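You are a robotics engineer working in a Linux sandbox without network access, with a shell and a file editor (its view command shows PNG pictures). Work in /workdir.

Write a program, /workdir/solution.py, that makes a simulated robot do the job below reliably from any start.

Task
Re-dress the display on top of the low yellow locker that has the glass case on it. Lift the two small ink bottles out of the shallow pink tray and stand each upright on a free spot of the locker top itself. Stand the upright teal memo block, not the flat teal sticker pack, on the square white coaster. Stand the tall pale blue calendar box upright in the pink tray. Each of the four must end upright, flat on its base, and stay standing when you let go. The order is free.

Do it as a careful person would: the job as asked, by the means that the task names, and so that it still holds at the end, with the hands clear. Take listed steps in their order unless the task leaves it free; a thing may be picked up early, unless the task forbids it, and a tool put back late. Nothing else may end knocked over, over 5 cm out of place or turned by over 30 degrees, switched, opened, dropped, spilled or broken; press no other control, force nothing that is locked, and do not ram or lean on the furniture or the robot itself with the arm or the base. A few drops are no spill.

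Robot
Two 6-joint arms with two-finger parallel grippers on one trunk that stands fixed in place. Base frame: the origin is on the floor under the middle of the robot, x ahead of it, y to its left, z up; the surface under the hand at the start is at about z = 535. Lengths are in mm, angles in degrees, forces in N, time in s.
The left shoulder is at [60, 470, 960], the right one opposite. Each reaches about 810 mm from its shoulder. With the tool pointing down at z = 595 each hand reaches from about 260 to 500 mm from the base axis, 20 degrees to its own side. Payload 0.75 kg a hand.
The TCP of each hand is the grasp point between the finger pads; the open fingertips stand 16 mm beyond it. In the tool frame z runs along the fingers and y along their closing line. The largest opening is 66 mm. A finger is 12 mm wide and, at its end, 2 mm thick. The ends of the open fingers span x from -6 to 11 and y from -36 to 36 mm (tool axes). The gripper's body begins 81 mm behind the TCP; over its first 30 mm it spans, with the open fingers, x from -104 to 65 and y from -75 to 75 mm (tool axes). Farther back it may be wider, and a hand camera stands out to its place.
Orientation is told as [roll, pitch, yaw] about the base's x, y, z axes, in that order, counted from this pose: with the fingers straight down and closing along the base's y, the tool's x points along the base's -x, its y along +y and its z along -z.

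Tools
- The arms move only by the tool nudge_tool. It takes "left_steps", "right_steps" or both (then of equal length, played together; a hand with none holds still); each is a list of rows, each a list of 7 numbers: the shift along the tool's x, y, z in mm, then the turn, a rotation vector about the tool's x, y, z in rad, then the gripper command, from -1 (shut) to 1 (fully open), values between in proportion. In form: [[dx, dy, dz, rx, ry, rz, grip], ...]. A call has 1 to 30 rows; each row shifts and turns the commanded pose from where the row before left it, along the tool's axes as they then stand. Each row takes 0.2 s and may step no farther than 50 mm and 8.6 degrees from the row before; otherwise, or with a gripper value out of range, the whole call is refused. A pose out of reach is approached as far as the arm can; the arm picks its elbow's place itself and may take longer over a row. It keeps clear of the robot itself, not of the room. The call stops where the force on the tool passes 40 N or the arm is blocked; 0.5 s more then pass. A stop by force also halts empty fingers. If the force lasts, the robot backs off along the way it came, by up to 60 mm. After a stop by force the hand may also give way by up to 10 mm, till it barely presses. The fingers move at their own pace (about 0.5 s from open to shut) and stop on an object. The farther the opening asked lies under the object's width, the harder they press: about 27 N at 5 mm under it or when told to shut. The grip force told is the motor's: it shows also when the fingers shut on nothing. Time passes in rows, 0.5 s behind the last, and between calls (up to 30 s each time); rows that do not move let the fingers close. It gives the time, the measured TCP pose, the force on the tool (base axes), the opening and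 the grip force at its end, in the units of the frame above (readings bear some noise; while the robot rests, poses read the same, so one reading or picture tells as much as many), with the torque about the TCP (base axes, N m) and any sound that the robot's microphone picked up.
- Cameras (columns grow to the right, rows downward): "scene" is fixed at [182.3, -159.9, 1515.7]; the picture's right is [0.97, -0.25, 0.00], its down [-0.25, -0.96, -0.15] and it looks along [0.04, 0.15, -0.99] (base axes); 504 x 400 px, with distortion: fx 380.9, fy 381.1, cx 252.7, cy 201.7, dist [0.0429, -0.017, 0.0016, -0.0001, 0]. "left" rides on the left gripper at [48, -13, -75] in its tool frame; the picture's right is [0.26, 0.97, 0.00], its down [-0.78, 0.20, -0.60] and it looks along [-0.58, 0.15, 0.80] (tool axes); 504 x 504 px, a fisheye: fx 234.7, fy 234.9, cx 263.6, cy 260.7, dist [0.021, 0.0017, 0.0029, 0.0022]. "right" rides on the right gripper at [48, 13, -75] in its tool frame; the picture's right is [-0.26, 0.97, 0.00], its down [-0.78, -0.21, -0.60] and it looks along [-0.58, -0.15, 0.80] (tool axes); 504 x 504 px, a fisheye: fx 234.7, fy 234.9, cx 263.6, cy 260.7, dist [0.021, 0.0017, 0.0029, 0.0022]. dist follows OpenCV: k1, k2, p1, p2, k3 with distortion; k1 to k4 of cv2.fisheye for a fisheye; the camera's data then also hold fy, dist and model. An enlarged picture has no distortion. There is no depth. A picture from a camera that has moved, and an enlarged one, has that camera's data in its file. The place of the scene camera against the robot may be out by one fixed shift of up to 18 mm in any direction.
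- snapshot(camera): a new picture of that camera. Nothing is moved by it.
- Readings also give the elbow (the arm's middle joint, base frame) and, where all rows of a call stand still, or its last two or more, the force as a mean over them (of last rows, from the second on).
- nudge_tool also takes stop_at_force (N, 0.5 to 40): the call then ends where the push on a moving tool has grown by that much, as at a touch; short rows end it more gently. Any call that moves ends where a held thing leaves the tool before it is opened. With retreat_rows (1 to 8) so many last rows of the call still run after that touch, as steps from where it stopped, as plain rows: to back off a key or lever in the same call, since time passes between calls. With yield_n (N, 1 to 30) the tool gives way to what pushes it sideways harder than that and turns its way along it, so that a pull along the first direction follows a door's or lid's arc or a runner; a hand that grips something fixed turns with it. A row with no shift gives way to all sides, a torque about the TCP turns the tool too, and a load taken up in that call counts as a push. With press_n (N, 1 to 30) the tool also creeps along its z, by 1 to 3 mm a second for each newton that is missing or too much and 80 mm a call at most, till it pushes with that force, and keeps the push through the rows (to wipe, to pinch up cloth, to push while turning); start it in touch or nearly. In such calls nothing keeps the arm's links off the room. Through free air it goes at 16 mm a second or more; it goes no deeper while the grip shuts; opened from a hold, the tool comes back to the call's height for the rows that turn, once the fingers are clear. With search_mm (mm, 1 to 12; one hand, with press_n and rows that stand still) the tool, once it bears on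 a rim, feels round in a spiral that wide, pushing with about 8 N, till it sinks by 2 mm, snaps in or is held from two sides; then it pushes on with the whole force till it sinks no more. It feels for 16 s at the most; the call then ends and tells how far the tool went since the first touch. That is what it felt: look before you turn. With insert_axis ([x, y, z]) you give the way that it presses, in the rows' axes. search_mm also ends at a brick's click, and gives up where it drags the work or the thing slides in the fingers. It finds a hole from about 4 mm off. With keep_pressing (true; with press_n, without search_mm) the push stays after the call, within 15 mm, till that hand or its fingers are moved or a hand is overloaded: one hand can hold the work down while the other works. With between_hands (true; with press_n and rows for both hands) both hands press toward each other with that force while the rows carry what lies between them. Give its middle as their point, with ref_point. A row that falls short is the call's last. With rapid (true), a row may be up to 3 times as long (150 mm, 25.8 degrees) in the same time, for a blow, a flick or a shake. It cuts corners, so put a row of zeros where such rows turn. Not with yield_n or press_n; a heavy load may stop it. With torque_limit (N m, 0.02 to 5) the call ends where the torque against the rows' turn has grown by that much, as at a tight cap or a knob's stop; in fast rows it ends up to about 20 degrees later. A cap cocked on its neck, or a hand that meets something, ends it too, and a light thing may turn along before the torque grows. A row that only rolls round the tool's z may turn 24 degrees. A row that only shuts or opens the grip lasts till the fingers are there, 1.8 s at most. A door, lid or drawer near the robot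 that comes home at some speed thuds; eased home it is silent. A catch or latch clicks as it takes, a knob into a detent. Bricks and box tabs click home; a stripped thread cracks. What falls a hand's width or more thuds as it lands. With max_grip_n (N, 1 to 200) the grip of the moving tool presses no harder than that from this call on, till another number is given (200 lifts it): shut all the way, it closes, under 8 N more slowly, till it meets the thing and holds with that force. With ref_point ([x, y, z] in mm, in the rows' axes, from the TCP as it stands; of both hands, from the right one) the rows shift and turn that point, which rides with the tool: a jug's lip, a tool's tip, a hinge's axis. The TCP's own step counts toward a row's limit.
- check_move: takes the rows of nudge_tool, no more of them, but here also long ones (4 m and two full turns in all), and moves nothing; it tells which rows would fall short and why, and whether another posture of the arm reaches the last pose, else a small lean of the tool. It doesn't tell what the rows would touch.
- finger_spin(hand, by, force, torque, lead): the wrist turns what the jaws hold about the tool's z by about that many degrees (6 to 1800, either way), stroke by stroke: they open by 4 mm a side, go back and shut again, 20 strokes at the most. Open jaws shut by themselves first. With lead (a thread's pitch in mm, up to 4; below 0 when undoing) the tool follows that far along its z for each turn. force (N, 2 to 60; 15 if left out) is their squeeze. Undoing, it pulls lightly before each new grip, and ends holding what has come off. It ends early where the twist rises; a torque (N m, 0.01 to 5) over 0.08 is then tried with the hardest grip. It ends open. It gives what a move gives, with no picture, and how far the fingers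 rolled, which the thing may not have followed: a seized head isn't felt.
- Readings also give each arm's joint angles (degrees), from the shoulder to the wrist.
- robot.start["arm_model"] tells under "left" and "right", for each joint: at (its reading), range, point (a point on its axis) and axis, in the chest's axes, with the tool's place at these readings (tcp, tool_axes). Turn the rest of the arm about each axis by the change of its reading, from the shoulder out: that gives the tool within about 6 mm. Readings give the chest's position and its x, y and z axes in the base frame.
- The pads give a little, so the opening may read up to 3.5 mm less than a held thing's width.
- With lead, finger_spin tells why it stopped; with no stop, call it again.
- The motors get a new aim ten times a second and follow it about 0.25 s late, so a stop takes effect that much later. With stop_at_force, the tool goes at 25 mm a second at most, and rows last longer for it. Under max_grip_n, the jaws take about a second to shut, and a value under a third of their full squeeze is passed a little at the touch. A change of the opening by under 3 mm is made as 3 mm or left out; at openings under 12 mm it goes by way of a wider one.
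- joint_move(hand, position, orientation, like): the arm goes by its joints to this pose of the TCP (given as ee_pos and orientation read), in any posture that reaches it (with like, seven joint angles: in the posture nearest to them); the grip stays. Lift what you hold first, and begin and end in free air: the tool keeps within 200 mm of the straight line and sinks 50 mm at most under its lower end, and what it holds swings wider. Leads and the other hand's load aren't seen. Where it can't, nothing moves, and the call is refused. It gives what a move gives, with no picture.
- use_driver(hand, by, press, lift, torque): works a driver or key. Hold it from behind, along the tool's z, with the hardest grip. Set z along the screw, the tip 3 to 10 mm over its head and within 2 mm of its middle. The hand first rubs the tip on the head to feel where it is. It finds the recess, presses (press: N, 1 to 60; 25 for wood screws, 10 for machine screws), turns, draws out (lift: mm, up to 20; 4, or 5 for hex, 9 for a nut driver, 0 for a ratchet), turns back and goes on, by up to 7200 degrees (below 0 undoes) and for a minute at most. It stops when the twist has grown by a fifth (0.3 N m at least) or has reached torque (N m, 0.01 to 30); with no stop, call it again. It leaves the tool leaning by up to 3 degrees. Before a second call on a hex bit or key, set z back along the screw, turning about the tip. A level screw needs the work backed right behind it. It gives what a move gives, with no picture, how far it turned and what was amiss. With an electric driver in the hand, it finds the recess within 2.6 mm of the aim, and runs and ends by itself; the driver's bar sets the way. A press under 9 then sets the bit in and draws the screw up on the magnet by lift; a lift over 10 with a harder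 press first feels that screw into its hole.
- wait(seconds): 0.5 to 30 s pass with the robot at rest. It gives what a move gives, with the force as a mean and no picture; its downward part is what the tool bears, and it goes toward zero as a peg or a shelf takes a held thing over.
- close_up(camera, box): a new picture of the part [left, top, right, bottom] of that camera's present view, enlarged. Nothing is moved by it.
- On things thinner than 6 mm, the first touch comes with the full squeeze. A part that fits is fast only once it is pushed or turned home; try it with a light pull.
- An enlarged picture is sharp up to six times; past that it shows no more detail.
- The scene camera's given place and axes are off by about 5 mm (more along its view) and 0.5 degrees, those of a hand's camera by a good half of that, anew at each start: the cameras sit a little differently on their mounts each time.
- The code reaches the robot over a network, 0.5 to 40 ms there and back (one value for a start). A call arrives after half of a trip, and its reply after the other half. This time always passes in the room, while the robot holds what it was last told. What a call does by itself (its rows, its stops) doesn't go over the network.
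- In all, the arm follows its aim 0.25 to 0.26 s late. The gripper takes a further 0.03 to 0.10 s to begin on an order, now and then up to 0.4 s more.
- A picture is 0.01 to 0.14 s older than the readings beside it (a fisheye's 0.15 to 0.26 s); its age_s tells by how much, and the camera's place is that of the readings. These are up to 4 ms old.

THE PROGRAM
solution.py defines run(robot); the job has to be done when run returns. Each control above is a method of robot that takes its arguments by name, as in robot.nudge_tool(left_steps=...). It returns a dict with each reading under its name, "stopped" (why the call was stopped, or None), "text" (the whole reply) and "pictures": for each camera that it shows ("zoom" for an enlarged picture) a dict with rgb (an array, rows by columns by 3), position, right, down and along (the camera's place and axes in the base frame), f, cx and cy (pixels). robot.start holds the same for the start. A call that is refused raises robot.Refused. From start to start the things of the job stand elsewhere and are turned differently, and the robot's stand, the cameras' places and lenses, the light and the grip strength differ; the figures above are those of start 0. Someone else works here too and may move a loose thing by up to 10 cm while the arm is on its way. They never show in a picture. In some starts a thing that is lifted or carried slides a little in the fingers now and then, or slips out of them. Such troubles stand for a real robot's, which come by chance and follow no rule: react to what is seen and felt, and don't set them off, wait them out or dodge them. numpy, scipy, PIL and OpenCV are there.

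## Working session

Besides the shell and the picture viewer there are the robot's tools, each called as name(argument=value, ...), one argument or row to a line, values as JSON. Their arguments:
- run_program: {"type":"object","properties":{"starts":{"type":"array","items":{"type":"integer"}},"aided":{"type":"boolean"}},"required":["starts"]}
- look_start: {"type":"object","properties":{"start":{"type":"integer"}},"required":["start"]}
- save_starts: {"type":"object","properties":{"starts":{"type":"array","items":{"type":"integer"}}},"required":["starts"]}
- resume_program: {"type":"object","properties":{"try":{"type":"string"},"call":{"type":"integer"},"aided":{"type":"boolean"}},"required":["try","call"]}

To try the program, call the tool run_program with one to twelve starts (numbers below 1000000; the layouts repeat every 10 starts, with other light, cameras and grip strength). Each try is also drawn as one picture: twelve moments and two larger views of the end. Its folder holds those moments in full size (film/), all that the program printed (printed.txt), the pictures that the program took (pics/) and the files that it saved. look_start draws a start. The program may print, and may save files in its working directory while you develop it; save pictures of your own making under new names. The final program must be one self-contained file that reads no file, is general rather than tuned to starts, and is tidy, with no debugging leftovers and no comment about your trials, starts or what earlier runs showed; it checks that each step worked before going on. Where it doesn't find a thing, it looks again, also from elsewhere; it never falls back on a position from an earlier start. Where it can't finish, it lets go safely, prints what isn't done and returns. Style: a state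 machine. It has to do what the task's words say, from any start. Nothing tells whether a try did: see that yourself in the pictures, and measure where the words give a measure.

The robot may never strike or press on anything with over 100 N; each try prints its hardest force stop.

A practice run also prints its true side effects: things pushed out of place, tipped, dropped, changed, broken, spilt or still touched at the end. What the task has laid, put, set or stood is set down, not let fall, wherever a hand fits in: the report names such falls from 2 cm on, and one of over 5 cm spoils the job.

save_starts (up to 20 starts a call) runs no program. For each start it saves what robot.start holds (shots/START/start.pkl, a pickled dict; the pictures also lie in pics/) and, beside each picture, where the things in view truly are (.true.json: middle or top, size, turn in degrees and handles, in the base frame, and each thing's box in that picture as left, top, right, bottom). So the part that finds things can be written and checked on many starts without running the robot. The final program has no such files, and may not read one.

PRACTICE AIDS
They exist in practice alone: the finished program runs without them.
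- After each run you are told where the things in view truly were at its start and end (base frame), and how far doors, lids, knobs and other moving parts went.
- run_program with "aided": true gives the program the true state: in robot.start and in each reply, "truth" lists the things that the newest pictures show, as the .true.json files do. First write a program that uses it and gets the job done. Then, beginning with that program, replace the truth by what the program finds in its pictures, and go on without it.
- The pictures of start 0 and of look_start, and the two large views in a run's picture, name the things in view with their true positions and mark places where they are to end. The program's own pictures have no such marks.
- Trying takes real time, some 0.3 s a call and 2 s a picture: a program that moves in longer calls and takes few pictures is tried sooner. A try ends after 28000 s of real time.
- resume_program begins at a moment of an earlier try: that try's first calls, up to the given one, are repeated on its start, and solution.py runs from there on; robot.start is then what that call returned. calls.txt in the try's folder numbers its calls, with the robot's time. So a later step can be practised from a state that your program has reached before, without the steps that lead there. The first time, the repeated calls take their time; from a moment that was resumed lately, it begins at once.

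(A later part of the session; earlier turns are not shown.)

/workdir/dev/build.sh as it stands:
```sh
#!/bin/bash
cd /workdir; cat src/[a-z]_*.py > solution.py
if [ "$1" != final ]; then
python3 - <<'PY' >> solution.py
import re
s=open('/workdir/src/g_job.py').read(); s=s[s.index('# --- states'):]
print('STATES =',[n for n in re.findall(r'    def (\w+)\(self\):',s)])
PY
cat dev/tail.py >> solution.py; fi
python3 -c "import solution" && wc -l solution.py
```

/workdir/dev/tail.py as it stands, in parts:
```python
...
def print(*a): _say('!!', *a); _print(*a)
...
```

View /workdir/view/m206.png

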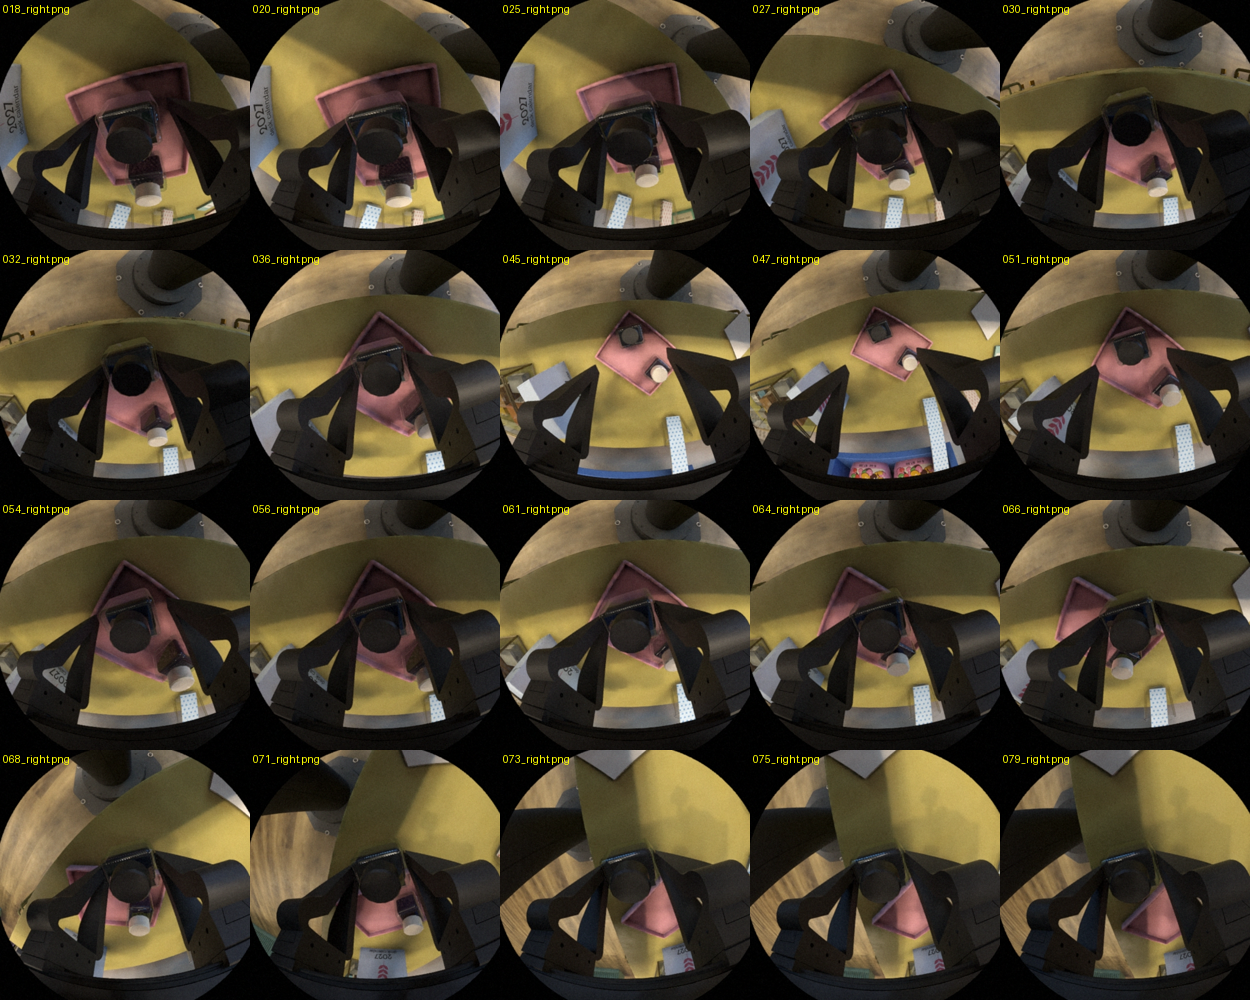

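run_program(
  starts=[7310,18421,29532,40643,51754,62865,73976,85087,96198,107209],
)

```text
start 7310: the program ran to its end; ended at 352 s after 189 calls; force stops 0; side effects: none; picture: runs/033_start7310/film.png
truly, at the start (base frame, mm): ink bottle middle [375.0, -190.0, 567.0], turned -166.0 degrees; near locker top top [370.0, -190.0, 535.0], turned -90.0 degrees; ink bottle middle [357.0, -122.0, 567.0], turned -166.0 degrees; memo block middle [470.0, 173.0, 585.0], turned 67.0 degrees; coaster middle [270.0, 66.0, 537.0], turned -160.0 degrees; boxed desk calendar middle [297.0, -354.0, 590.0], turned 4.0 degrees; nib drying tray middle [366.0, -156.0, 542.0], turned -76.0 degrees; candy pouch middle [605.0, -262.0, 750.0], turned -91.0 degrees; potted plant middle [598.0, -288.0, 1022.0], turned 61.0 degrees; wooden bookmark middle [470.0, 35.0, 640.0], turned -90.0 degrees; wooden bookmark middle [473.0, 35.0, 640.0], turned -90.0 degrees; wooden bookmark middle [476.0, 35.0, 640.0], turned -90.0 degrees; display glass middle [460.0, 35.0, 600.0], turned 0.0 degrees; candy pouch middle [671.0, -267.0, 750.0], turned -91.0 degrees; candy pouch middle [604.0, -134.0, 750.0], turned -89.0 degrees; wooden bookmark middle [519.0, -74.0, 633.0], turned -90.0 degrees
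truly, at the end (base frame, mm): ink bottle middle [438.0, -346.0, 563.0], turned -135.0 degrees; near locker top top [370.0, -190.0, 535.0], turned -90.0 degrees; ink bottle middle [481.0, -264.0, 563.0], turned 164.0 degrees; memo block middle [270.0, 65.0, 589.0], turned 21.0 degrees; coaster middle [270.0, 66.0, 537.0], turned -160.0 degrees; boxed desk calendar middle [367.0, -155.0, 594.0], turned 105.0 degrees; nib drying tray middle [366.0, -156.0, 542.0], turned -76.0 degrees; guest book middle [340.0, 450.0, 559.0], turned -86.0 degrees; glass display case lid middle [409.0, -630.0, 633.0], turned to -0.0 degrees (shut 0.0, open 100.0); enamel pin box middle [360.0, -490.0, 554.0], turned -91.0 degrees; guest book middle [340.0, 450.0, 543.0], turned -90.0 degrees; enamel pin box middle [440.0, -490.0, 574.0], turned -88.0 degrees; enamel pin box middle [390.0, -580.0, 571.0], turned -85.0 degrees; prompt card deck middle [530.0, 425.0, 589.0], turned -90.0 degrees; prompt card deck middle [530.0, 515.0, 589.0], turned -90.0 degrees; glass display case middle [410.0, -630.0, 582.0], turned -90.0 degrees
truly, parts that move: glass display case lid turns from 0 (shut) to 100 (open) degrees: -0 at the start, -0 to -0 on the way, -0 at the end; near locker second door turns from 0 (shut) to 105 (open) degrees: 0 at the start, 0 to 0 on the way, 0 at the end; near locker third door turns from 0 (shut) to 105 (open) degrees: 0 at the start, 0 to 0 on the way, 0 at the end
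lift: the black-capped bottle does not sit in the fingers as it did

start 18421: the program ran to its end; ended at 256 s after 156 calls; force stops 0; side effects: none; picture: runs/033_start18421/film.png
truly, at the start (base frame, mm): ink bottle middle [381.0, -101.0, 567.0], turned -131.0 degrees; near locker top top [420.0, -140.0, 535.0], turned -90.0 degrees; ink bottle middle [329.0, -55.0, 567.0], turned -131.0 degrees; memo block middle [538.0, 235.0, 585.0], turned 161.0 degrees; coaster middle [315.0, 111.0, 537.0], turned 70.0 degrees; boxed desk calendar middle [477.0, -250.0, 590.0], turned 158.0 degrees; nib drying tray middle [355.0, -78.0, 542.0], turned -41.0 degrees; wooden bookmark middle [520.0, 85.0, 640.0], turned -90.0 degrees; wooden bookmark middle [523.0, 85.0, 640.0], turned -90.0 degrees; wooden bookmark middle [526.0, 85.0, 640.0], turned -90.0 degrees; display glass middle [510.0, 85.0, 600.0], turned 0.0 degrees; wooden bookmark middle [569.0, -24.0, 633.0], turned -90.0 degrees; wooden bookmark middle [571.0, -24.0, 632.0], turned -90.0 degrees; wooden bookmark middle [574.0, -24.0, 633.0], turned -90.0 degrees; sticker pack middle [433.0, 216.0, 539.0], turned -90.0 degrees; display glass middle [540.0, -24.0, 573.0], turned 0.0 degrees
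truly, at the end (base frame, mm): ink bottle middle [336.0, -270.0, 563.0], turned 138.0 degrees; near locker top top [420.0, -140.0, 535.0], turned -90.0 degrees; ink bottle middle [321.0, -192.0, 563.0], turned 108.0 degrees; memo block middle [317.0, 110.0, 589.0], turned 70.0 degrees; coaster middle [315.0, 111.0, 537.0], turned 70.0 degrees; boxed desk calendar middle [356.0, -76.0, 594.0], turned 138.0 degrees; nib drying tray middle [355.0, -78.0, 542.0], turned -41.0 degrees; glass display case lid middle [459.0, -580.0, 633.0], turned to -0.0 degrees (shut 0.0, open 100.0); guest book middle [390.0, 500.0, 559.0], turned -86.0 degrees; enamel pin box middle [410.0, -440.0, 554.0], turned -91.0 degrees; guest book middle [390.0, 500.0, 543.0], turned -90.0 degrees; enamel pin box middle [440.0, -530.0, 571.0], turned -85.0 degrees; enamel pin box middle [490.0, -440.0, 574.0], turned -88.0 degrees; glass display case middle [460.0, -580.0, 582.0], turned -90.0 degrees; sticker pack middle [461.0, 333.0, 539.0], turned -75.0 degrees; enamel pin box middle [420.0, -630.0, 546.0], turned -96.0 degrees
truly, parts that move: glass display case lid turns from 0 (shut) to 100 (open) degrees: -0 at the start, -0 to -0 on the way, -0 at the end; near locker second door turns from 0 (shut) to 105 (open) degrees: 0 at the start, 0 to 0 on the way, 0 at the end; near locker third door turns from 0 (shut) to 105 (open) degrees: 0 at the start, 0 to 0 on the way, 0 at the end

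start 29532: the program ran to its end; ended at 280 s after 163 calls; force stops 0; side effects: none; picture: runs/033_start29532/film.png
truly, at the start (base frame, mm): ink bottle middle [312.0, -107.0, 567.0], turned 162.0 degrees; near locker top top [420.0, -140.0, 535.0], turned -90.0 degrees; ink bottle middle [334.0, -41.0, 567.0], turned 162.0 degrees; memo block middle [564.0, 337.0, 585.0], turned 5.0 degrees; coaster middle [351.0, 83.0, 537.0], turned -100.0 degrees; boxed desk calendar middle [365.0, -242.0, 590.0], turned 119.0 degrees; nib drying tray middle [323.0, -74.0, 542.0], turned -108.0 degrees; wooden bookmark middle [520.0, 85.0, 640.0], turned -90.0 degrees; wooden bookmark middle [523.0, 85.0, 640.0], turned -90.0 degrees; wooden bookmark middle [526.0, 85.0, 640.0], turned -90.0 degrees; display glass middle [510.0, 85.0, 600.0], turned 0.0 degrees; sticker pack middle [433.0, 216.0, 539.0], turned -90.0 degrees; sticker pack middle [461.0, 333.0, 539.0], turned -75.0 degrees; potted plant middle [723.0, 242.0, 767.0], turned 85.0 degrees; candy pouch middle [655.0, -212.0, 750.0], turned -91.0 degrees; wooden bookmark middle [569.0, -24.0, 633.0], turned -90.0 degrees
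truly, at the end (base frame, mm): ink bottle middle [481.0, -257.0, 563.0], turned 70.0 degrees; near locker top top [420.0, -140.0, 535.0], turned -90.0 degrees; ink bottle middle [432.0, -129.0, 563.0], turned 104.0 degrees; memo block middle [353.0, 82.0, 589.0], turned -10.0 degrees; coaster middle [351.0, 83.0, 537.0], turned -100.0 degrees; boxed desk calendar middle [324.0, -72.0, 594.0], turned 72.0 degrees; nib drying tray middle [323.0, -74.0, 542.0], turned -108.0 degrees; glass display case lid middle [459.0, -580.0, 633.0], turned to -0.0 degrees (shut 0.0, open 100.0); guest book middle [390.0, 500.0, 559.0], turned -86.0 degrees; enamel pin box middle [410.0, -440.0, 554.0], turned -91.0 degrees; enamel pin box middle [440.0, -530.0, 571.0], turned -85.0 degrees; guest book middle [390.0, 500.0, 543.0], turned -90.0 degrees; enamel pin box middle [490.0, -440.0, 574.0], turned -88.0 degrees; glass display case middle [460.0, -580.0, 582.0], turned -90.0 degrees; sticker pack middle [461.0, 333.0, 539.0], turned -75.0 degrees; enamel pin box middle [420.0, -630.0, 546.0], turned -96.0 degrees
truly, parts that move: glass display case lid turns from 0 (shut) to 100 (open) degrees: -0 at the start, -0 to -0 on the way, -0 at the end; near locker second door turns from 0 (shut) to 105 (open) degrees: 0 at the start, 0 to 0 on the way, 0 at the end; near locker third door turns from 0 (shut) to 105 (open) degrees: 0 at the start, 0 to 0 on the way, 0 at the end

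start 40643: the program ran to its end; ended at 372 s after 230 calls; force stops 0; side effects: desk calendar tipped; picture: runs/033_start40643/film.png
truly, at the start (base frame, mm): ink bottle middle [293.0, -82.0, 567.0], turned 95.0 degrees; near locker top top [420.0, -140.0, 535.0], turned -90.0 degrees; ink bottle middle [363.0, -76.0, 567.0], turned 95.0 degrees; memo block middle [556.0, 268.0, 585.0], turned -60.0 degrees; coaster middle [398.0, 67.0, 537.0], turned -93.0 degrees; boxed desk calendar middle [421.0, -223.0, 590.0], turned -171.0 degrees; nib drying tray middle [328.0, -79.0, 542.0], turned -175.0 degrees; wooden bookmark middle [520.0, 85.0, 640.0], turned -90.0 degrees; wooden bookmark middle [523.0, 85.0, 640.0], turned -90.0 degrees; wooden bookmark middle [526.0, 85.0, 640.0], turned -90.0 degrees; candy pouch middle [655.0, -212.0, 750.0], turned -91.0 degrees; display glass middle [510.0, 85.0, 600.0], turned 0.0 degrees; potted plant middle [723.0, 242.0, 767.0], turned 85.0 degrees; candy pouch middle [654.0, -84.0, 750.0], turned -89.0 degrees; wooden bookmark middle [569.0, -24.0, 633.0], turned -90.0 degrees; enamel pin box middle [410.0, -440.0, 554.0], turned -91.0 degrees
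truly, at the end (base frame, mm): ink bottle middle [478.0, -340.0, 563.0], turned 4.0 degrees; near locker top top [420.0, -140.0, 535.0], turned -90.0 degrees; ink bottle middle [336.0, -324.0, 563.0], turned 5.0 degrees; memo block middle [333.0, 261.0, 585.0], turned 86.0 degrees; coaster middle [398.0, 72.0, 537.0], turned -94.0 degrees; boxed desk calendar middle [330.0, -13.0, 570.0], turned -174.0 degrees; nib drying tray middle [326.0, -82.0, 542.0], turned -176.0 degrees; glass display case lid middle [459.0, -580.0, 633.0], turned to -0.0 degrees (shut 0.0, open 100.0); guest book middle [390.0, 500.0, 559.0], turned -86.0 degrees; enamel pin box middle [410.0, -440.0, 554.0], turned -91.0 degrees; enamel pin box middle [440.0, -530.0, 571.0], turned -85.0 degrees; guest book middle [390.0, 500.0, 543.0], turned -90.0 degrees; enamel pin box middle [490.0, -440.0, 574.0], turned -88.0 degrees; glass display case middle [460.0, -580.0, 582.0], turned -90.0 degrees; sticker pack middle [461.0, 333.0, 539.0], turned -75.0 degrees; enamel pin box middle [420.0, -630.0, 546.0], turned -96.0 degrees
truly, parts that move: glass display case lid turns from 0 (shut) to 100 (open) degrees: -0 at the start, -0 to -0 on the way, -0 at the end; near locker second door turns from 0 (shut) to 105 (open) degrees: 0 at the start, 0 to 0 on the way, 0 at the end; near locker third door turns from 0 (shut) to 105 (open) degrees: 0 at the start, 0 to 0 on the way, 0 at the end
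carry: the calendar box does not sit in the fingers as it did
No safe grasp for the calendar box as it is seen to stand.
No safe grasp for the calendar box as it is seen to stand.
carry: the coaster is not free
carry: the coaster is not free
carry: the coaster is not free
No safe grasp for the calendar box as it is seen to stand.
No safe grasp for the calendar box as it is seen to stand.
No safe grasp for the calendar box as it is seen to stand.
Not done: the calendar box does not stand on the tray.
Not done: the memo block does not stand on the coaster.

start 51754: the program ran to its end; ended at 375 s after 220 calls; force stops 0; side effects: none; picture: runs/033_start51754/film.png
truly, at the start (base frame, mm): ink bottle middle [374.0, -128.0, 567.0], turned 149.0 degrees; near locker top top [420.0, -140.0, 535.0], turned -90.0 degrees; ink bottle middle [410.0, -68.0, 567.0], turned 149.0 degrees; memo block middle [548.0, 188.0, 585.0], turned -57.0 degrees; coaster middle [391.0, 111.0, 537.0], turned -64.0 degrees; boxed desk calendar middle [534.0, -263.0, 590.0], turned 141.0 degrees; nib drying tray middle [392.0, -98.0, 542.0], turned -121.0 degrees; wooden bookmark middle [520.0, 85.0, 640.0], turned -90.0 degrees; wooden bookmark middle [523.0, 85.0, 640.0], turned -90.0 degrees; wooden bookmark middle [526.0, 85.0, 640.0], turned -90.0 degrees; display glass middle [510.0, 85.0, 600.0], turned 0.0 degrees; candy pouch middle [655.0, -212.0, 750.0], turned -91.0 degrees; potted plant middle [723.0, 242.0, 767.0], turned 85.0 degrees; wooden bookmark middle [569.0, -24.0, 633.0], turned -90.0 degrees; wooden bookmark middle [571.0, -24.0, 632.0], turned -90.0 degrees; candy pouch middle [654.0, -84.0, 750.0], turned -89.0 degrees
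truly, at the end (base frame, mm): ink bottle middle [356.0, -198.0, 563.0], turned -149.0 degrees; near locker top top [420.0, -140.0, 535.0], turned -90.0 degrees; ink bottle middle [410.0, -307.0, 563.0], turned 30.0 degrees; memo block middle [393.0, 109.0, 589.0], turned -108.0 degrees; coaster middle [391.0, 111.0, 537.0], turned -64.0 degrees; boxed desk calendar middle [392.0, -97.0, 594.0], turned 59.0 degrees; nib drying tray middle [392.0, -98.0, 542.0], turned -121.0 degrees; guest book middle [390.0, 500.0, 559.0], turned -86.0 degrees; glass display case lid middle [459.0, -580.0, 633.0], turned to -0.0 degrees (shut 0.0, open 100.0); enamel pin box middle [410.0, -440.0, 554.0], turned -91.0 degrees; guest book middle [390.0, 500.0, 543.0], turned -90.0 degrees; enamel pin box middle [440.0, -530.0, 571.0], turned -85.0 degrees; enamel pin box middle [490.0, -440.0, 574.0], turned -88.0 degrees; glass display case middle [460.0, -580.0, 582.0], turned -90.0 degrees; sticker pack middle [461.0, 333.0, 539.0], turned -75.0 degrees; enamel pin box middle [420.0, -630.0, 546.0], turned -96.0 degrees
truly, parts that move: glass display case lid turns from 0 (shut) to 100 (open) degrees: -0 at the start, -0 to -0 on the way, -0 at the end; near locker second door turns from 0 (shut) to 105 (open) degrees: 0 at the start, 0 to 0 on the way, 0 at the end; near locker third door turns from 0 (shut) to 105 (open) degrees: 0 at the start, 0 to 0 on the way, 0 at the end
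carry: the black-capped bottle does not sit in the fingers as it did
carry: the calendar box does not sit in the fingers as it did
lift: the memo block does not sit in the fingers as it did
set_down: the left hand is held back

start 62865: the program ran to its end; ended at 281 s after 165 calls; force stops 0; side effects: none; picture: runs/033_start62865/film.png
truly, at the start (base frame, mm): ink bottle middle [309.0, -98.0, 567.0], turned 89.0 degrees; near locker top top [370.0, -140.0, 535.0], turned -90.0 degrees; ink bottle middle [379.0, -98.0, 567.0], turned 89.0 degrees; memo block middle [513.0, 221.0, 585.0], turned -40.0 degrees; coaster middle [282.0, 71.0, 537.0], turned -142.0 degrees; boxed desk calendar middle [360.0, -225.0, 590.0], turned 147.0 degrees; nib drying tray middle [344.0, -98.0, 542.0], turned 179.0 degrees; candy pouch middle [605.0, -212.0, 750.0], turned -91.0 degrees; candy pouch middle [604.0, -84.0, 750.0], turned -89.0 degrees; wooden bookmark middle [470.0, 85.0, 640.0], turned -90.0 degrees; wooden bookmark middle [473.0, 85.0, 640.0], turned -90.0 degrees; wooden bookmark middle [476.0, 85.0, 640.0], turned -90.0 degrees; wooden bookmark middle [519.0, -24.0, 633.0], turned -90.0 degrees; wooden bookmark middle [521.0, -24.0, 632.0], turned -90.0 degrees; wooden bookmark middle [524.0, -24.0, 633.0], turned -90.0 degrees; display glass middle [460.0, 85.0, 600.0], turned 0.0 degrees
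truly, at the end (base frame, mm): ink bottle middle [478.0, -265.0, 563.0], turned 59.0 degrees; near locker top top [370.0, -140.0, 535.0], turned -90.0 degrees; ink bottle middle [270.0, -314.0, 563.0], turned 30.0 degrees; memo block middle [283.0, 69.0, 589.0], turned -51.0 degrees; coaster middle [282.0, 70.0, 537.0], turned -141.0 degrees; boxed desk calendar middle [346.0, -96.0, 594.0], turned 180.0 degrees; nib drying tray middle [344.0, -98.0, 542.0], turned 179.0 degrees; glass display case lid middle [409.0, -580.0, 633.0], turned to -0.0 degrees (shut 0.0, open 100.0); guest book middle [340.0, 500.0, 559.0], turned -86.0 degrees; enamel pin box middle [360.0, -440.0, 554.0], turned -91.0 degrees; guest book middle [340.0, 500.0, 543.0], turned -90.0 degrees; enamel pin box middle [390.0, -530.0, 571.0], turned -85.0 degrees; enamel pin box middle [440.0, -440.0, 574.0], turned -88.0 degrees; glass display case middle [410.0, -580.0, 582.0], turned -90.0 degrees; sticker pack middle [411.0, 333.0, 539.0], turned -75.0 degrees; prompt card deck middle [530.0, 475.0, 589.0], turned -90.0 degrees
truly, parts that move: glass display case lid turns from 0 (shut) to 100 (open) degrees: -0 at the start, -0 to -0 on the way, -0 at the end; near locker third door turns from 0 (shut) to 105 (open) degrees: 0 at the start, 0 to 0 on the way, 0 at the end; near locker second door turns from 0 (shut) to 105 (open) degrees: 0 at the start, 0 to 0 on the way, 0 at the end

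start 73976: the program ran to its end; ended at 255 s after 156 calls; force stops 0; side effects: none; picture: runs/033_start73976/film.png
truly, at the start (base frame, mm): ink bottle middle [297.0, -181.0, 567.0], turned 140.0 degrees; near locker top top [370.0, -190.0, 535.0], turned -90.0 degrees; ink bottle middle [341.0, -127.0, 567.0], turned 140.0 degrees; memo block middle [500.0, 175.0, 585.0], turned 142.0 degrees; coaster middle [262.0, 108.0, 537.0], turned -139.0 degrees; boxed desk calendar middle [383.0, -326.0, 590.0], turned -164.0 degrees; nib drying tray middle [319.0, -154.0, 542.0], turned -130.0 degrees; wooden bookmark middle [470.0, 35.0, 640.0], turned -90.0 degrees; wooden bookmark middle [473.0, 35.0, 640.0], turned -90.0 degrees; wooden bookmark middle [476.0, 35.0, 640.0], turned -90.0 degrees; candy pouch middle [605.0, -262.0, 750.0], turned -91.0 degrees; display glass middle [460.0, 35.0, 600.0], turned 0.0 degrees; sticker pack middle [383.0, 166.0, 539.0], turned -90.0 degrees; candy pouch middle [671.0, -267.0, 750.0], turned -91.0 degrees; wooden bookmark middle [519.0, -74.0, 633.0], turned -90.0 degrees; wooden bookmark middle [521.0, -74.0, 632.0], turned -90.0 degrees
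truly, at the end (base frame, mm): ink bottle middle [268.0, -45.0, 563.0], turned 21.0 degrees; near locker top top [370.0, -190.0, 535.0], turned -90.0 degrees; ink bottle middle [461.0, -191.0, 563.0], turned -132.0 degrees; memo block middle [263.0, 106.0, 589.0], turned 41.0 degrees; coaster middle [263.0, 106.0, 537.0], turned -139.0 degrees; boxed desk calendar middle [320.0, -154.0, 594.0], turned -130.0 degrees; nib drying tray middle [319.0, -155.0, 542.0], turned -130.0 degrees; guest book middle [340.0, 450.0, 559.0], turned -86.0 degrees; glass display case lid middle [409.0, -630.0, 633.0], turned to -0.0 degrees (shut 0.0, open 100.0); guest book middle [340.0, 450.0, 543.0], turned -90.0 degrees; enamel pin box middle [360.0, -490.0, 554.0], turned -91.0 degrees; enamel pin box middle [440.0, -490.0, 574.0], turned -88.0 degrees; enamel pin box middle [390.0, -580.0, 571.0], turned -85.0 degrees; prompt card deck middle [530.0, 425.0, 589.0], turned -90.0 degrees; prompt card deck middle [530.0, 515.0, 589.0], turned -90.0 degrees; glass display case middle [410.0, -630.0, 582.0], turned -90.0 degrees
truly, parts that move: glass display case lid turns from 0 (shut) to 100 (open) degrees: -0 at the start, -0 to -0 on the way, -0 at the end; near locker second door turns from 0 (shut) to 105 (open) degrees: 0 at the start, 0 to 0 on the way, 0 at the end

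start 85087: the program ran to its end; ended at 276 s after 161 calls; force stops 0; side effects: none; picture: runs/033_start85087/film.png
truly, at the start (base frame, mm): ink bottle middle [493.0, -204.0, 567.0], turned -107.0 degrees; near locker top top [370.0, -190.0, 535.0], turned -90.0 degrees; ink bottle middle [425.0, -184.0, 567.0], turned -107.0 degrees; memo block middle [505.0, 268.0, 585.0], turned -82.0 degrees; coaster middle [262.0, 7.0, 537.0], turned 61.0 degrees; boxed desk calendar middle [314.0, -291.0, 590.0], turned 110.0 degrees; nib drying tray middle [459.0, -194.0, 542.0], turned -17.0 degrees; wooden bookmark middle [470.0, 35.0, 640.0], turned -90.0 degrees; wooden bookmark middle [473.0, 35.0, 640.0], turned -90.0 degrees; wooden bookmark middle [476.0, 35.0, 640.0], turned -90.0 degrees; candy pouch middle [605.0, -262.0, 750.0], turned -91.0 degrees; display glass middle [460.0, 35.0, 600.0], turned 0.0 degrees; potted plant middle [598.0, -288.0, 1022.0], turned 61.0 degrees; wooden bookmark middle [519.0, -74.0, 633.0], turned -90.0 degrees; sticker pack middle [383.0, 166.0, 539.0], turned -90.0 degrees; wooden bookmark middle [521.0, -74.0, 632.0], turned -90.0 degrees
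truly, at the end (base frame, mm): ink bottle middle [463.0, -352.0, 563.0], turned -166.0 degrees; near locker top top [370.0, -190.0, 535.0], turned -90.0 degrees; ink bottle middle [320.0, -143.0, 563.0], turned -138.0 degrees; memo block middle [263.0, 3.0, 589.0], turned -163.0 degrees; coaster middle [262.0, 6.0, 537.0], turned 61.0 degrees; boxed desk calendar middle [461.0, -194.0, 594.0], turned 163.0 degrees; nib drying tray middle [459.0, -194.0, 542.0], turned -17.0 degrees; guest book middle [340.0, 450.0, 559.0], turned -86.0 degrees; guest book middle [340.0, 450.0, 543.0], turned -90.0 degrees; enamel pin box middle [360.0, -490.0, 554.0], turned -91.0 degrees; glass display case lid middle [409.0, -630.0, 633.0], turned to -0.0 degrees (shut 0.0, open 100.0); enamel pin box middle [440.0, -490.0, 574.0], turned -88.0 degrees; enamel pin box middle [390.0, -580.0, 571.0], turned -85.0 degrees; prompt card deck middle [530.0, 425.0, 589.0], turned -90.0 degrees; prompt card deck middle [530.0, 515.0, 589.0], turned -90.0 degrees; glass display case middle [410.0, -630.0, 582.0], turned -90.0 degrees
truly, parts that move: glass display case lid turns from 0 (shut) to 100 (open) degrees: -0 at the start, -0 to -0 on the way, -0 at the end; near locker second door turns from 0 (shut) to 105 (open) degrees: 0 at the start, 0 to 0 on the way, 0 at the end; near locker third door turns from 0 (shut) to 105 (open) degrees: 0 at the start, 0 to 0 on the way, 0 at the end

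start 96198: the program ran to its end; ended at 285 s after 162 calls; force stops 0; side effects: none; picture: runs/033_start96198/film.png
truly, at the start (base frame, mm): ink bottle middle [324.0, -121.0, 567.0], turned -15.0 degrees; near locker top top [370.0, -190.0, 535.0], turned -90.0 degrees; ink bottle middle [306.0, -189.0, 567.0], turned -15.0 degrees; memo block middle [525.0, 169.0, 585.0], turned -150.0 degrees; coaster middle [276.0, 33.0, 537.0], turned -150.0 degrees; boxed desk calendar middle [474.0, -329.0, 590.0], turned 38.0 degrees; nib drying tray middle [315.0, -155.0, 542.0], turned 75.0 degrees; wooden bookmark middle [470.0, 35.0, 640.0], turned -90.0 degrees; wooden bookmark middle [473.0, 35.0, 640.0], turned -90.0 degrees; wooden bookmark middle [476.0, 35.0, 640.0], turned -90.0 degrees; display glass middle [460.0, 35.0, 600.0], turned 0.0 degrees; sticker pack middle [383.0, 166.0, 539.0], turned -90.0 degrees; wooden bookmark middle [519.0, -74.0, 633.0], turned -90.0 degrees; wooden bookmark middle [521.0, -74.0, 632.0], turned -90.0 degrees; wooden bookmark middle [524.0, -74.0, 633.0], turned -90.0 degrees; candy pouch middle [605.0, -262.0, 750.0], turned -91.0 degrees
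truly, at the end (base frame, mm): ink bottle middle [419.0, -233.0, 563.0], turned 16.0 degrees; near locker top top [370.0, -190.0, 535.0], turned -90.0 degrees; ink bottle middle [291.0, -315.0, 563.0], turned -46.0 degrees; memo block middle [275.0, 34.0, 589.0], turned 29.0 degrees; coaster middle [276.0, 33.0, 537.0], turned -150.0 degrees; boxed desk calendar middle [314.0, -154.0, 594.0], turned 74.0 degrees; nib drying tray middle [315.0, -155.0, 542.0], turned 75.0 degrees; guest book middle [340.0, 450.0, 559.0], turned -86.0 degrees; glass display case lid middle [409.0, -630.0, 633.0], turned to -0.0 degrees (shut 0.0, open 100.0); enamel pin box middle [360.0, -490.0, 554.0], turned -91.0 degrees; guest book middle [340.0, 450.0, 543.0], turned -90.0 degrees; enamel pin box middle [440.0, -490.0, 574.0], turned -88.0 degrees; enamel pin box middle [390.0, -580.0, 571.0], turned -85.0 degrees; prompt card deck middle [530.0, 425.0, 589.0], turned -90.0 degrees; prompt card deck middle [530.0, 515.0, 589.0], turned -90.0 degrees; glass display case middle [410.0, -630.0, 582.0], turned -90.0 degrees
truly, parts that move: glass display case lid turns from 0 (shut) to 100 (open) degrees: -0 at the start, -0 to -0 on the way, -0 at the end; near locker third door turns from 0 (shut) to 105 (open) degrees: 0 at the start, 0 to 0 on the way, 0 at the end; near locker second door turns from 0 (shut) to 105 (open) degrees: 0 at the start, 0 to 0 on the way, 0 at the end

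start 107209: the program ran to its end; ended at 342 s after 200 calls; force stops 0; side effects: none; picture: runs/033_start107209/film.png
truly, at the start (base frame, mm): ink bottle middle [319.0, -79.0, 567.0], turned 110.0 degrees; near locker top top [420.0, -140.0, 535.0], turned -90.0 degrees; ink bottle middle [385.0, -55.0, 567.0], turned 110.0 degrees; memo block middle [552.0, 197.0, 585.0], turned 29.0 degrees; coaster middle [361.0, 82.0, 537.0], turned -10.0 degrees; boxed desk calendar middle [530.0, -156.0, 590.0], turned 84.0 degrees; nib drying tray middle [352.0, -67.0, 542.0], turned -160.0 degrees; candy pouch middle [655.0, -212.0, 750.0], turned -91.0 degrees; wooden bookmark middle [520.0, 85.0, 640.0], turned -90.0 degrees; wooden bookmark middle [523.0, 85.0, 640.0], turned -90.0 degrees; wooden bookmark middle [526.0, 85.0, 640.0], turned -90.0 degrees; potted plant middle [723.0, 242.0, 767.0], turned 85.0 degrees; display glass middle [510.0, 85.0, 600.0], turned 0.0 degrees; candy pouch middle [654.0, -84.0, 750.0], turned -89.0 degrees; candy pouch middle [721.0, -217.0, 750.0], turned -91.0 degrees; sticker pack middle [433.0, 216.0, 539.0], turned -90.0 degrees
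truly, at the end (base frame, mm): ink bottle middle [427.0, -265.0, 563.0], turned 78.0 degrees; near locker top top [420.0, -140.0, 535.0], turned -90.0 degrees; ink bottle middle [346.0, -220.0, 563.0], turned 22.0 degrees; memo block middle [362.0, 80.0, 589.0], turned 35.0 degrees; coaster middle [362.0, 81.0, 537.0], turned -11.0 degrees; boxed desk calendar middle [353.0, -64.0, 594.0], turned 20.0 degrees; nib drying tray middle [353.0, -66.0, 542.0], turned -160.0 degrees; guest book middle [390.0, 500.0, 559.0], turned -86.0 degrees; glass display case lid middle [459.0, -580.0, 633.0], turned to -0.0 degrees (shut 0.0, open 100.0); guest book middle [390.0, 500.0, 543.0], turned -90.0 degrees; enamel pin box middle [410.0, -440.0, 554.0], turned -91.0 degrees; enamel pin box middle [440.0, -530.0, 571.0], turned -85.0 degrees; enamel pin box middle [490.0, -440.0, 574.0], turned -88.0 degrees; sticker pack middle [461.0, 333.0, 539.0], turned -75.0 degrees; glass display case middle [460.0, -580.0, 582.0], turned -90.0 degrees; prompt card deck middle [580.0, 475.0, 589.0], turned -90.0 degrees
truly, parts that move: glass display case lid turns from 0 (shut) to 100 (open) degrees: -0 at the start, -0 to -0 on the way, -0 at the end; near locker second door turns from 0 (shut) to 105 (open) degrees: 0 at the start, 0 to 0 on the way, 0 at the end; near locker third door turns from 0 (shut) to 105 (open) degrees: 0 at the start, 0 to 0 on the way, 0 at the end
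lift: the black-capped bottle does not sit in the fingers as it did
lift: the calendar box does not sit in the fingers as it did
```

View /workdir/runs/033_start40643/film.png

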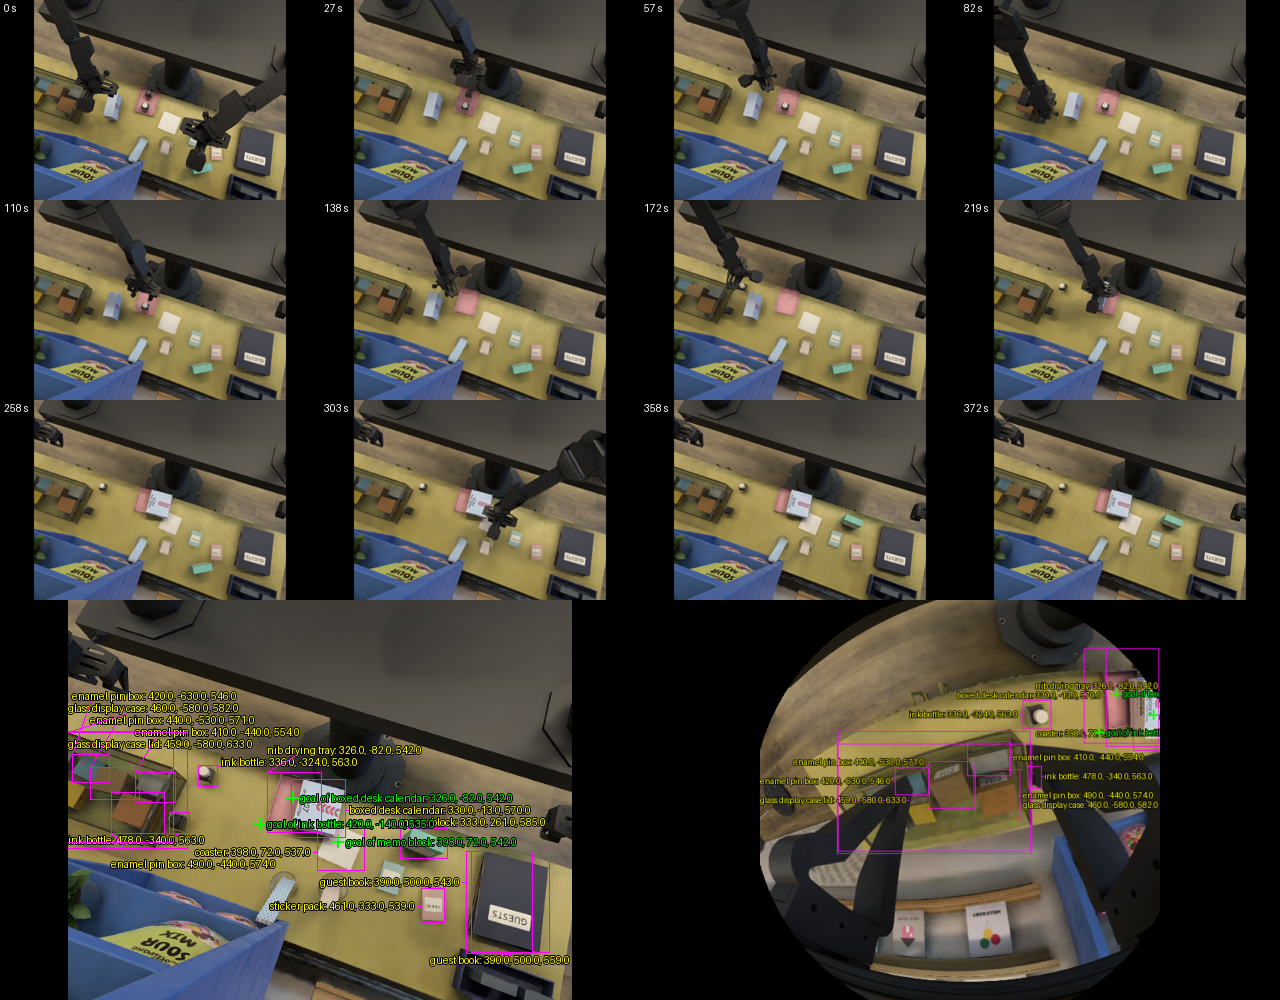

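```bash
cd /workdir && md5sum solution.py && ls runs/033_start40643/pics | grep png | tr '\n' ' '; sed -n 85,150p runs/033_start40643/calls.txt | awk '{printf "%s:%s%s ", $1, $2, substr($4,1,1)}'
```

```text
c3190f23738d3b77efa34187925ee6ee  solution.py
000_left.png 000_right.png 000_scene.png 004_scene.png 007_right.png 010_right.png 012_right.png 015_right.png 017_right.png 020_right.png 023_right.png 026_right.png 028_right.png 031_right.png 033_right.png 036_right.png 038_right.png 040_right.png 043_right.png 045_right.png 047_right.png 050_right.png 053_right.png 055_right.png 066_right.png 072_right.png 075_right.png 077_right.png 080_right.png 083_right.png 086_right.png 088_right.png 090_right.png 093_right.png 095_right.png 097_right.png 100_right.png 102_right.png 104_right.png 106_right.png 112_right.png 115_right.png 124_right.png 126_right.png 129_right.png 131_right.png 133_right.png 136_right.png 139_right.png 141_right.png 143_right.png 145_right.png 147_right.png 155_right.png 162_right.png 165_right.png 171_right.png 173_right.png 176_scene.png 178_right.png 181_scene.png 183_left.png 187_left.png 191_left.png 194_left.png 196_left.png 199_left.png 201_left.png 204_left.png 206_left.png 208_left.png 210_left.png 212_left.png 214_left.png 216_left.png 217_left.png 220_left.png 222_left.png 224_left.png 226_left.png 228_left.png 229_left.png 231_left.png 233_left.png 235_left.png 238_left.png 240_left.png 244_left.png 246_left.png 251_left.png 255_scene.png 257_right.png 259_scene.png 260_scene.png 262_right.png 264_scene.png 265_scene.png 85:151.3n 86:151.3s 87:153.0n 88:154.5n 89:155.8n 90:157.1n 91:157.1s 92:159.0n 93:160.3n 94:160.3s 95:162.3n 96:164.0n 97:165.6n 98:167.3n 99:168.8n 100:172.3n 101:172.3s 102:180.4n 103:180.4s 104:183.9n 105:183.9s 106:186.8n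 107:186.8s 108:188.7n 109:188.7s 110:190.9n 111:192.2n 112:192.2s 113:194.7n 114:194.7s 115:197.2n 116:197.2s 117:199.6n 118:199.6s 119:202.0n 120:202.0s 121:203.9n 122:203.9s 123:206.4n 124:207.7n 125:209.1n 126:210.4n 127:211.7n 128:213.0n 129:213.0s 130:214.6n 131:215.9n 132:217.2n 133:218.5n 134:219.9n 135:219.9s 136:221.5n 137:222.8n 138:222.8s 139:224.8n 140:226.5n 141:228.0n 142:231.5n 143:231.5s 144:236.5n 145:236.5s 146:244.9n 147:244.9s 148:251.5n 149:251.5s 150:258.2n 
```

```bash
cd /workdir && python3 - <<'E'
import glob
from PIL import Image, ImageDraw
ns=[133,136,139,141,143,145,147,155,162,165,171,173]
W=320
im=Image.new('RGB',(4*W,3*W))
for i,n in enumerate(ns):
    f='/workdir/runs/033_start40643/pics/%03d_right.png'%n
    t=Image.open(f).resize((W,W)); ImageDraw.Draw(t).text((3,3),f.split('/')[-1],fill='yellow'); im.paste(t,((i%4)*W,(i//4)*W))
im.save('/workdir/view/m40643.png')
E
cat runs/033_start40643/pics/147_right.json | head -c 600
```

```text
{"position": [284.1, -91.8, 730.3], "right": [0.2256, 0.9741, -0.0147], "down": [0.8491, -0.1892, 0.4932], "along": [0.4777, -0.1237, -0.8698], "f": 234.7, "cx": 263.6, "cy": 260.7, "fy": 234.9, "dist": [0.021, 0.0017, 0.0029, 0.0022], "model": "fisheye", "age_s": 0.179}
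```

View /workdir/view/m40643.png

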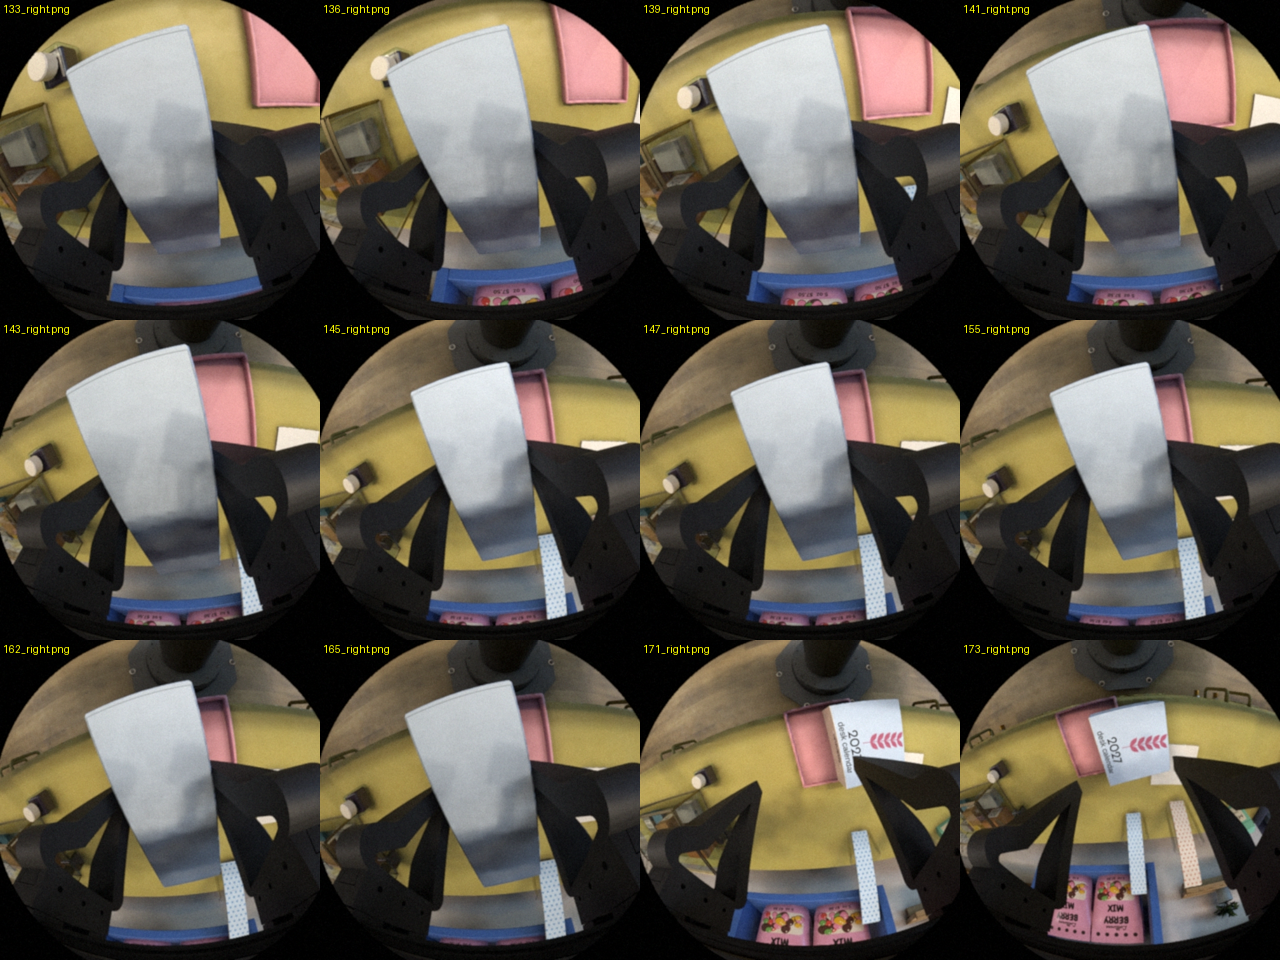

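```bash
cd /workdir && cp solution.py dev/final_033.py && dev/build.sh && cat dev/resume.py | head -40
```

```text
1864 solution.py

# ======================= practice harness: begin in mid-run =======================
_rec_init = _Rec.__init__
def _init(s, robot):
    _rec_init(s, robot)
    if len(robot.start.get('pictures', {})) < 3:
        pics = {}
        for c in ('scene', 'left', 'right'):
            r = robot.snapshot(camera=c); pics[c] = r['pictures'][c]
        s.start = {**_START, **robot.start, **robot.wait(seconds=0.5), 'pictures': pics}; robot.start = s.start
_START = {'chest position': [0.1, 0, 960]}
_Rec.__init__ = _init
_job_init = Job.__init__
def _ji(self, robot):
    _job_init(self, robot)
    for t in self.things.values(): t.handled = t.small
Job.__init__ = _ji
```

run_program(
  starts=[40643],
  aided=true,
)

```text
start 40643: the program ran to its end; ended at 322 s after 183 calls; force stops 0; side effects: none; picture: runs/034_start40643/film.png
truly, at the start (base frame, mm): ink bottle middle [293.0, -82.0, 567.0], turned 95.0 degrees; near locker top top [420.0, -140.0, 535.0], turned -90.0 degrees; ink bottle middle [363.0, -76.0, 567.0], turned 95.0 degrees; memo block middle [556.0, 268.0, 585.0], turned -60.0 degrees; coaster middle [398.0, 67.0, 537.0], turned -93.0 degrees; boxed desk calendar middle [421.0, -223.0, 590.0], turned -171.0 degrees; nib drying tray middle [328.0, -79.0, 542.0], turned -175.0 degrees; wooden bookmark middle [520.0, 85.0, 640.0], turned -90.0 degrees; wooden bookmark middle [523.0, 85.0, 640.0], turned -90.0 degrees; wooden bookmark middle [526.0, 85.0, 640.0], turned -90.0 degrees; candy pouch middle [655.0, -212.0, 750.0], turned -91.0 degrees; display glass middle [510.0, 85.0, 600.0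], turned 0.0 degrees; potted plant middle [723.0, 242.0, 767.0], turned 85.0 degrees; candy pouch middle [654.0, -84.0, 750.0], turned -89.0 degrees; wooden bookmark middle [569.0, -24.0, 633.0], turned -90.0 degrees; enamel pin box middle [410.0, -440.0, 554.0], turned -91.0 degrees
truly, at the end (base frame, mm): ink bottle middle [318.0, -182.0, 563.0], turned 26.0 degrees; near locker top top [420.0, -140.0, 535.0], turned -90.0 degrees; ink bottle middle [335.0, -325.0, 563.0], turned 4.0 degrees; memo block middle [399.0, 67.0, 589.0], turned -92.0 degrees; coaster middle [398.0, 67.0, 537.0], turned -93.0 degrees; boxed desk calendar middle [327.0, -76.0, 594.0], turned -176.0 degrees; nib drying tray middle [328.0, -79.0, 542.0], turned -175.0 degrees; glass display case lid middle [459.0, -580.0, 633.0], turned to -0.0 degrees (shut 0.0, open 100.0); guest book middle [390.0, 500.0, 559.0], turned -86.0 degrees; enamel pin box middle [410.0, -440.0, 554.0], turned -91.0 degrees; enamel pin box middle [440.0, -530.0, 571.0], turned -85.0 degrees; guest book middle [390.0, 500.0, 543.0], turned -90.0 degrees; enamel pin box middle [490.0, -440.0, 574.0], turned -88.0 degrees; glass display case middle [460.0, -580.0, 582.0], turned -90.0 degrees; sticker pack middle [461.0, 333.0, 539.0], turned -75.0 degrees; enamel pin box middle [420.0, -630.0, 546.0], turned -96.0 degrees
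truly, parts that move: glass display case lid turns from 0 (shut) to 100 (open) degrees: -0 at the start, -0 to -0 on the way, -0 at the end; near locker second door turns from 0 (shut) to 105 (open) degrees: 0 at the start, 0 to 0 on the way, 0 at the end; near locker third door turns from 0 (shut) to 105 (open) degrees: 0 at the start, 0 to 0 on the way, 0 at the end
carry: the right arm stopped: stopped in row 5 (right hand): the held thing left the tool; the commanded pose is now the measured one
```

```bash
cd /workdir && cat > solution.py <<'E'
import numpy as np
def show(tag, r):
    print(tag, {k: r[k] for k in ('time','right_ee_pos','right_orientation','right_ft_force','right_gripper_width') if k in r})
    for t in r.get('truth', []):
        if t['name'] in ('boxed desk calendar', 'nib drying tray'):
            print('   ', {k: v for k, v in t.items() if 'box' != k})
def run(robot):
    show('start', robot.start)
    show('snap', robot.snapshot(camera='right'))
    robot.snapshot(camera='scene')
    r = robot.nudge_tool(right_steps=[[0,0,0,0,0,0,1.0]]*4)
    show('opened', r)
    show('snap', robot.snapshot(camera='right'))
    robot.wait(seconds=1)
    show('snap', robot.snapshot(camera='right'))
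    robot.snapshot(camera='scene')
E
```

```text
(no output)
```

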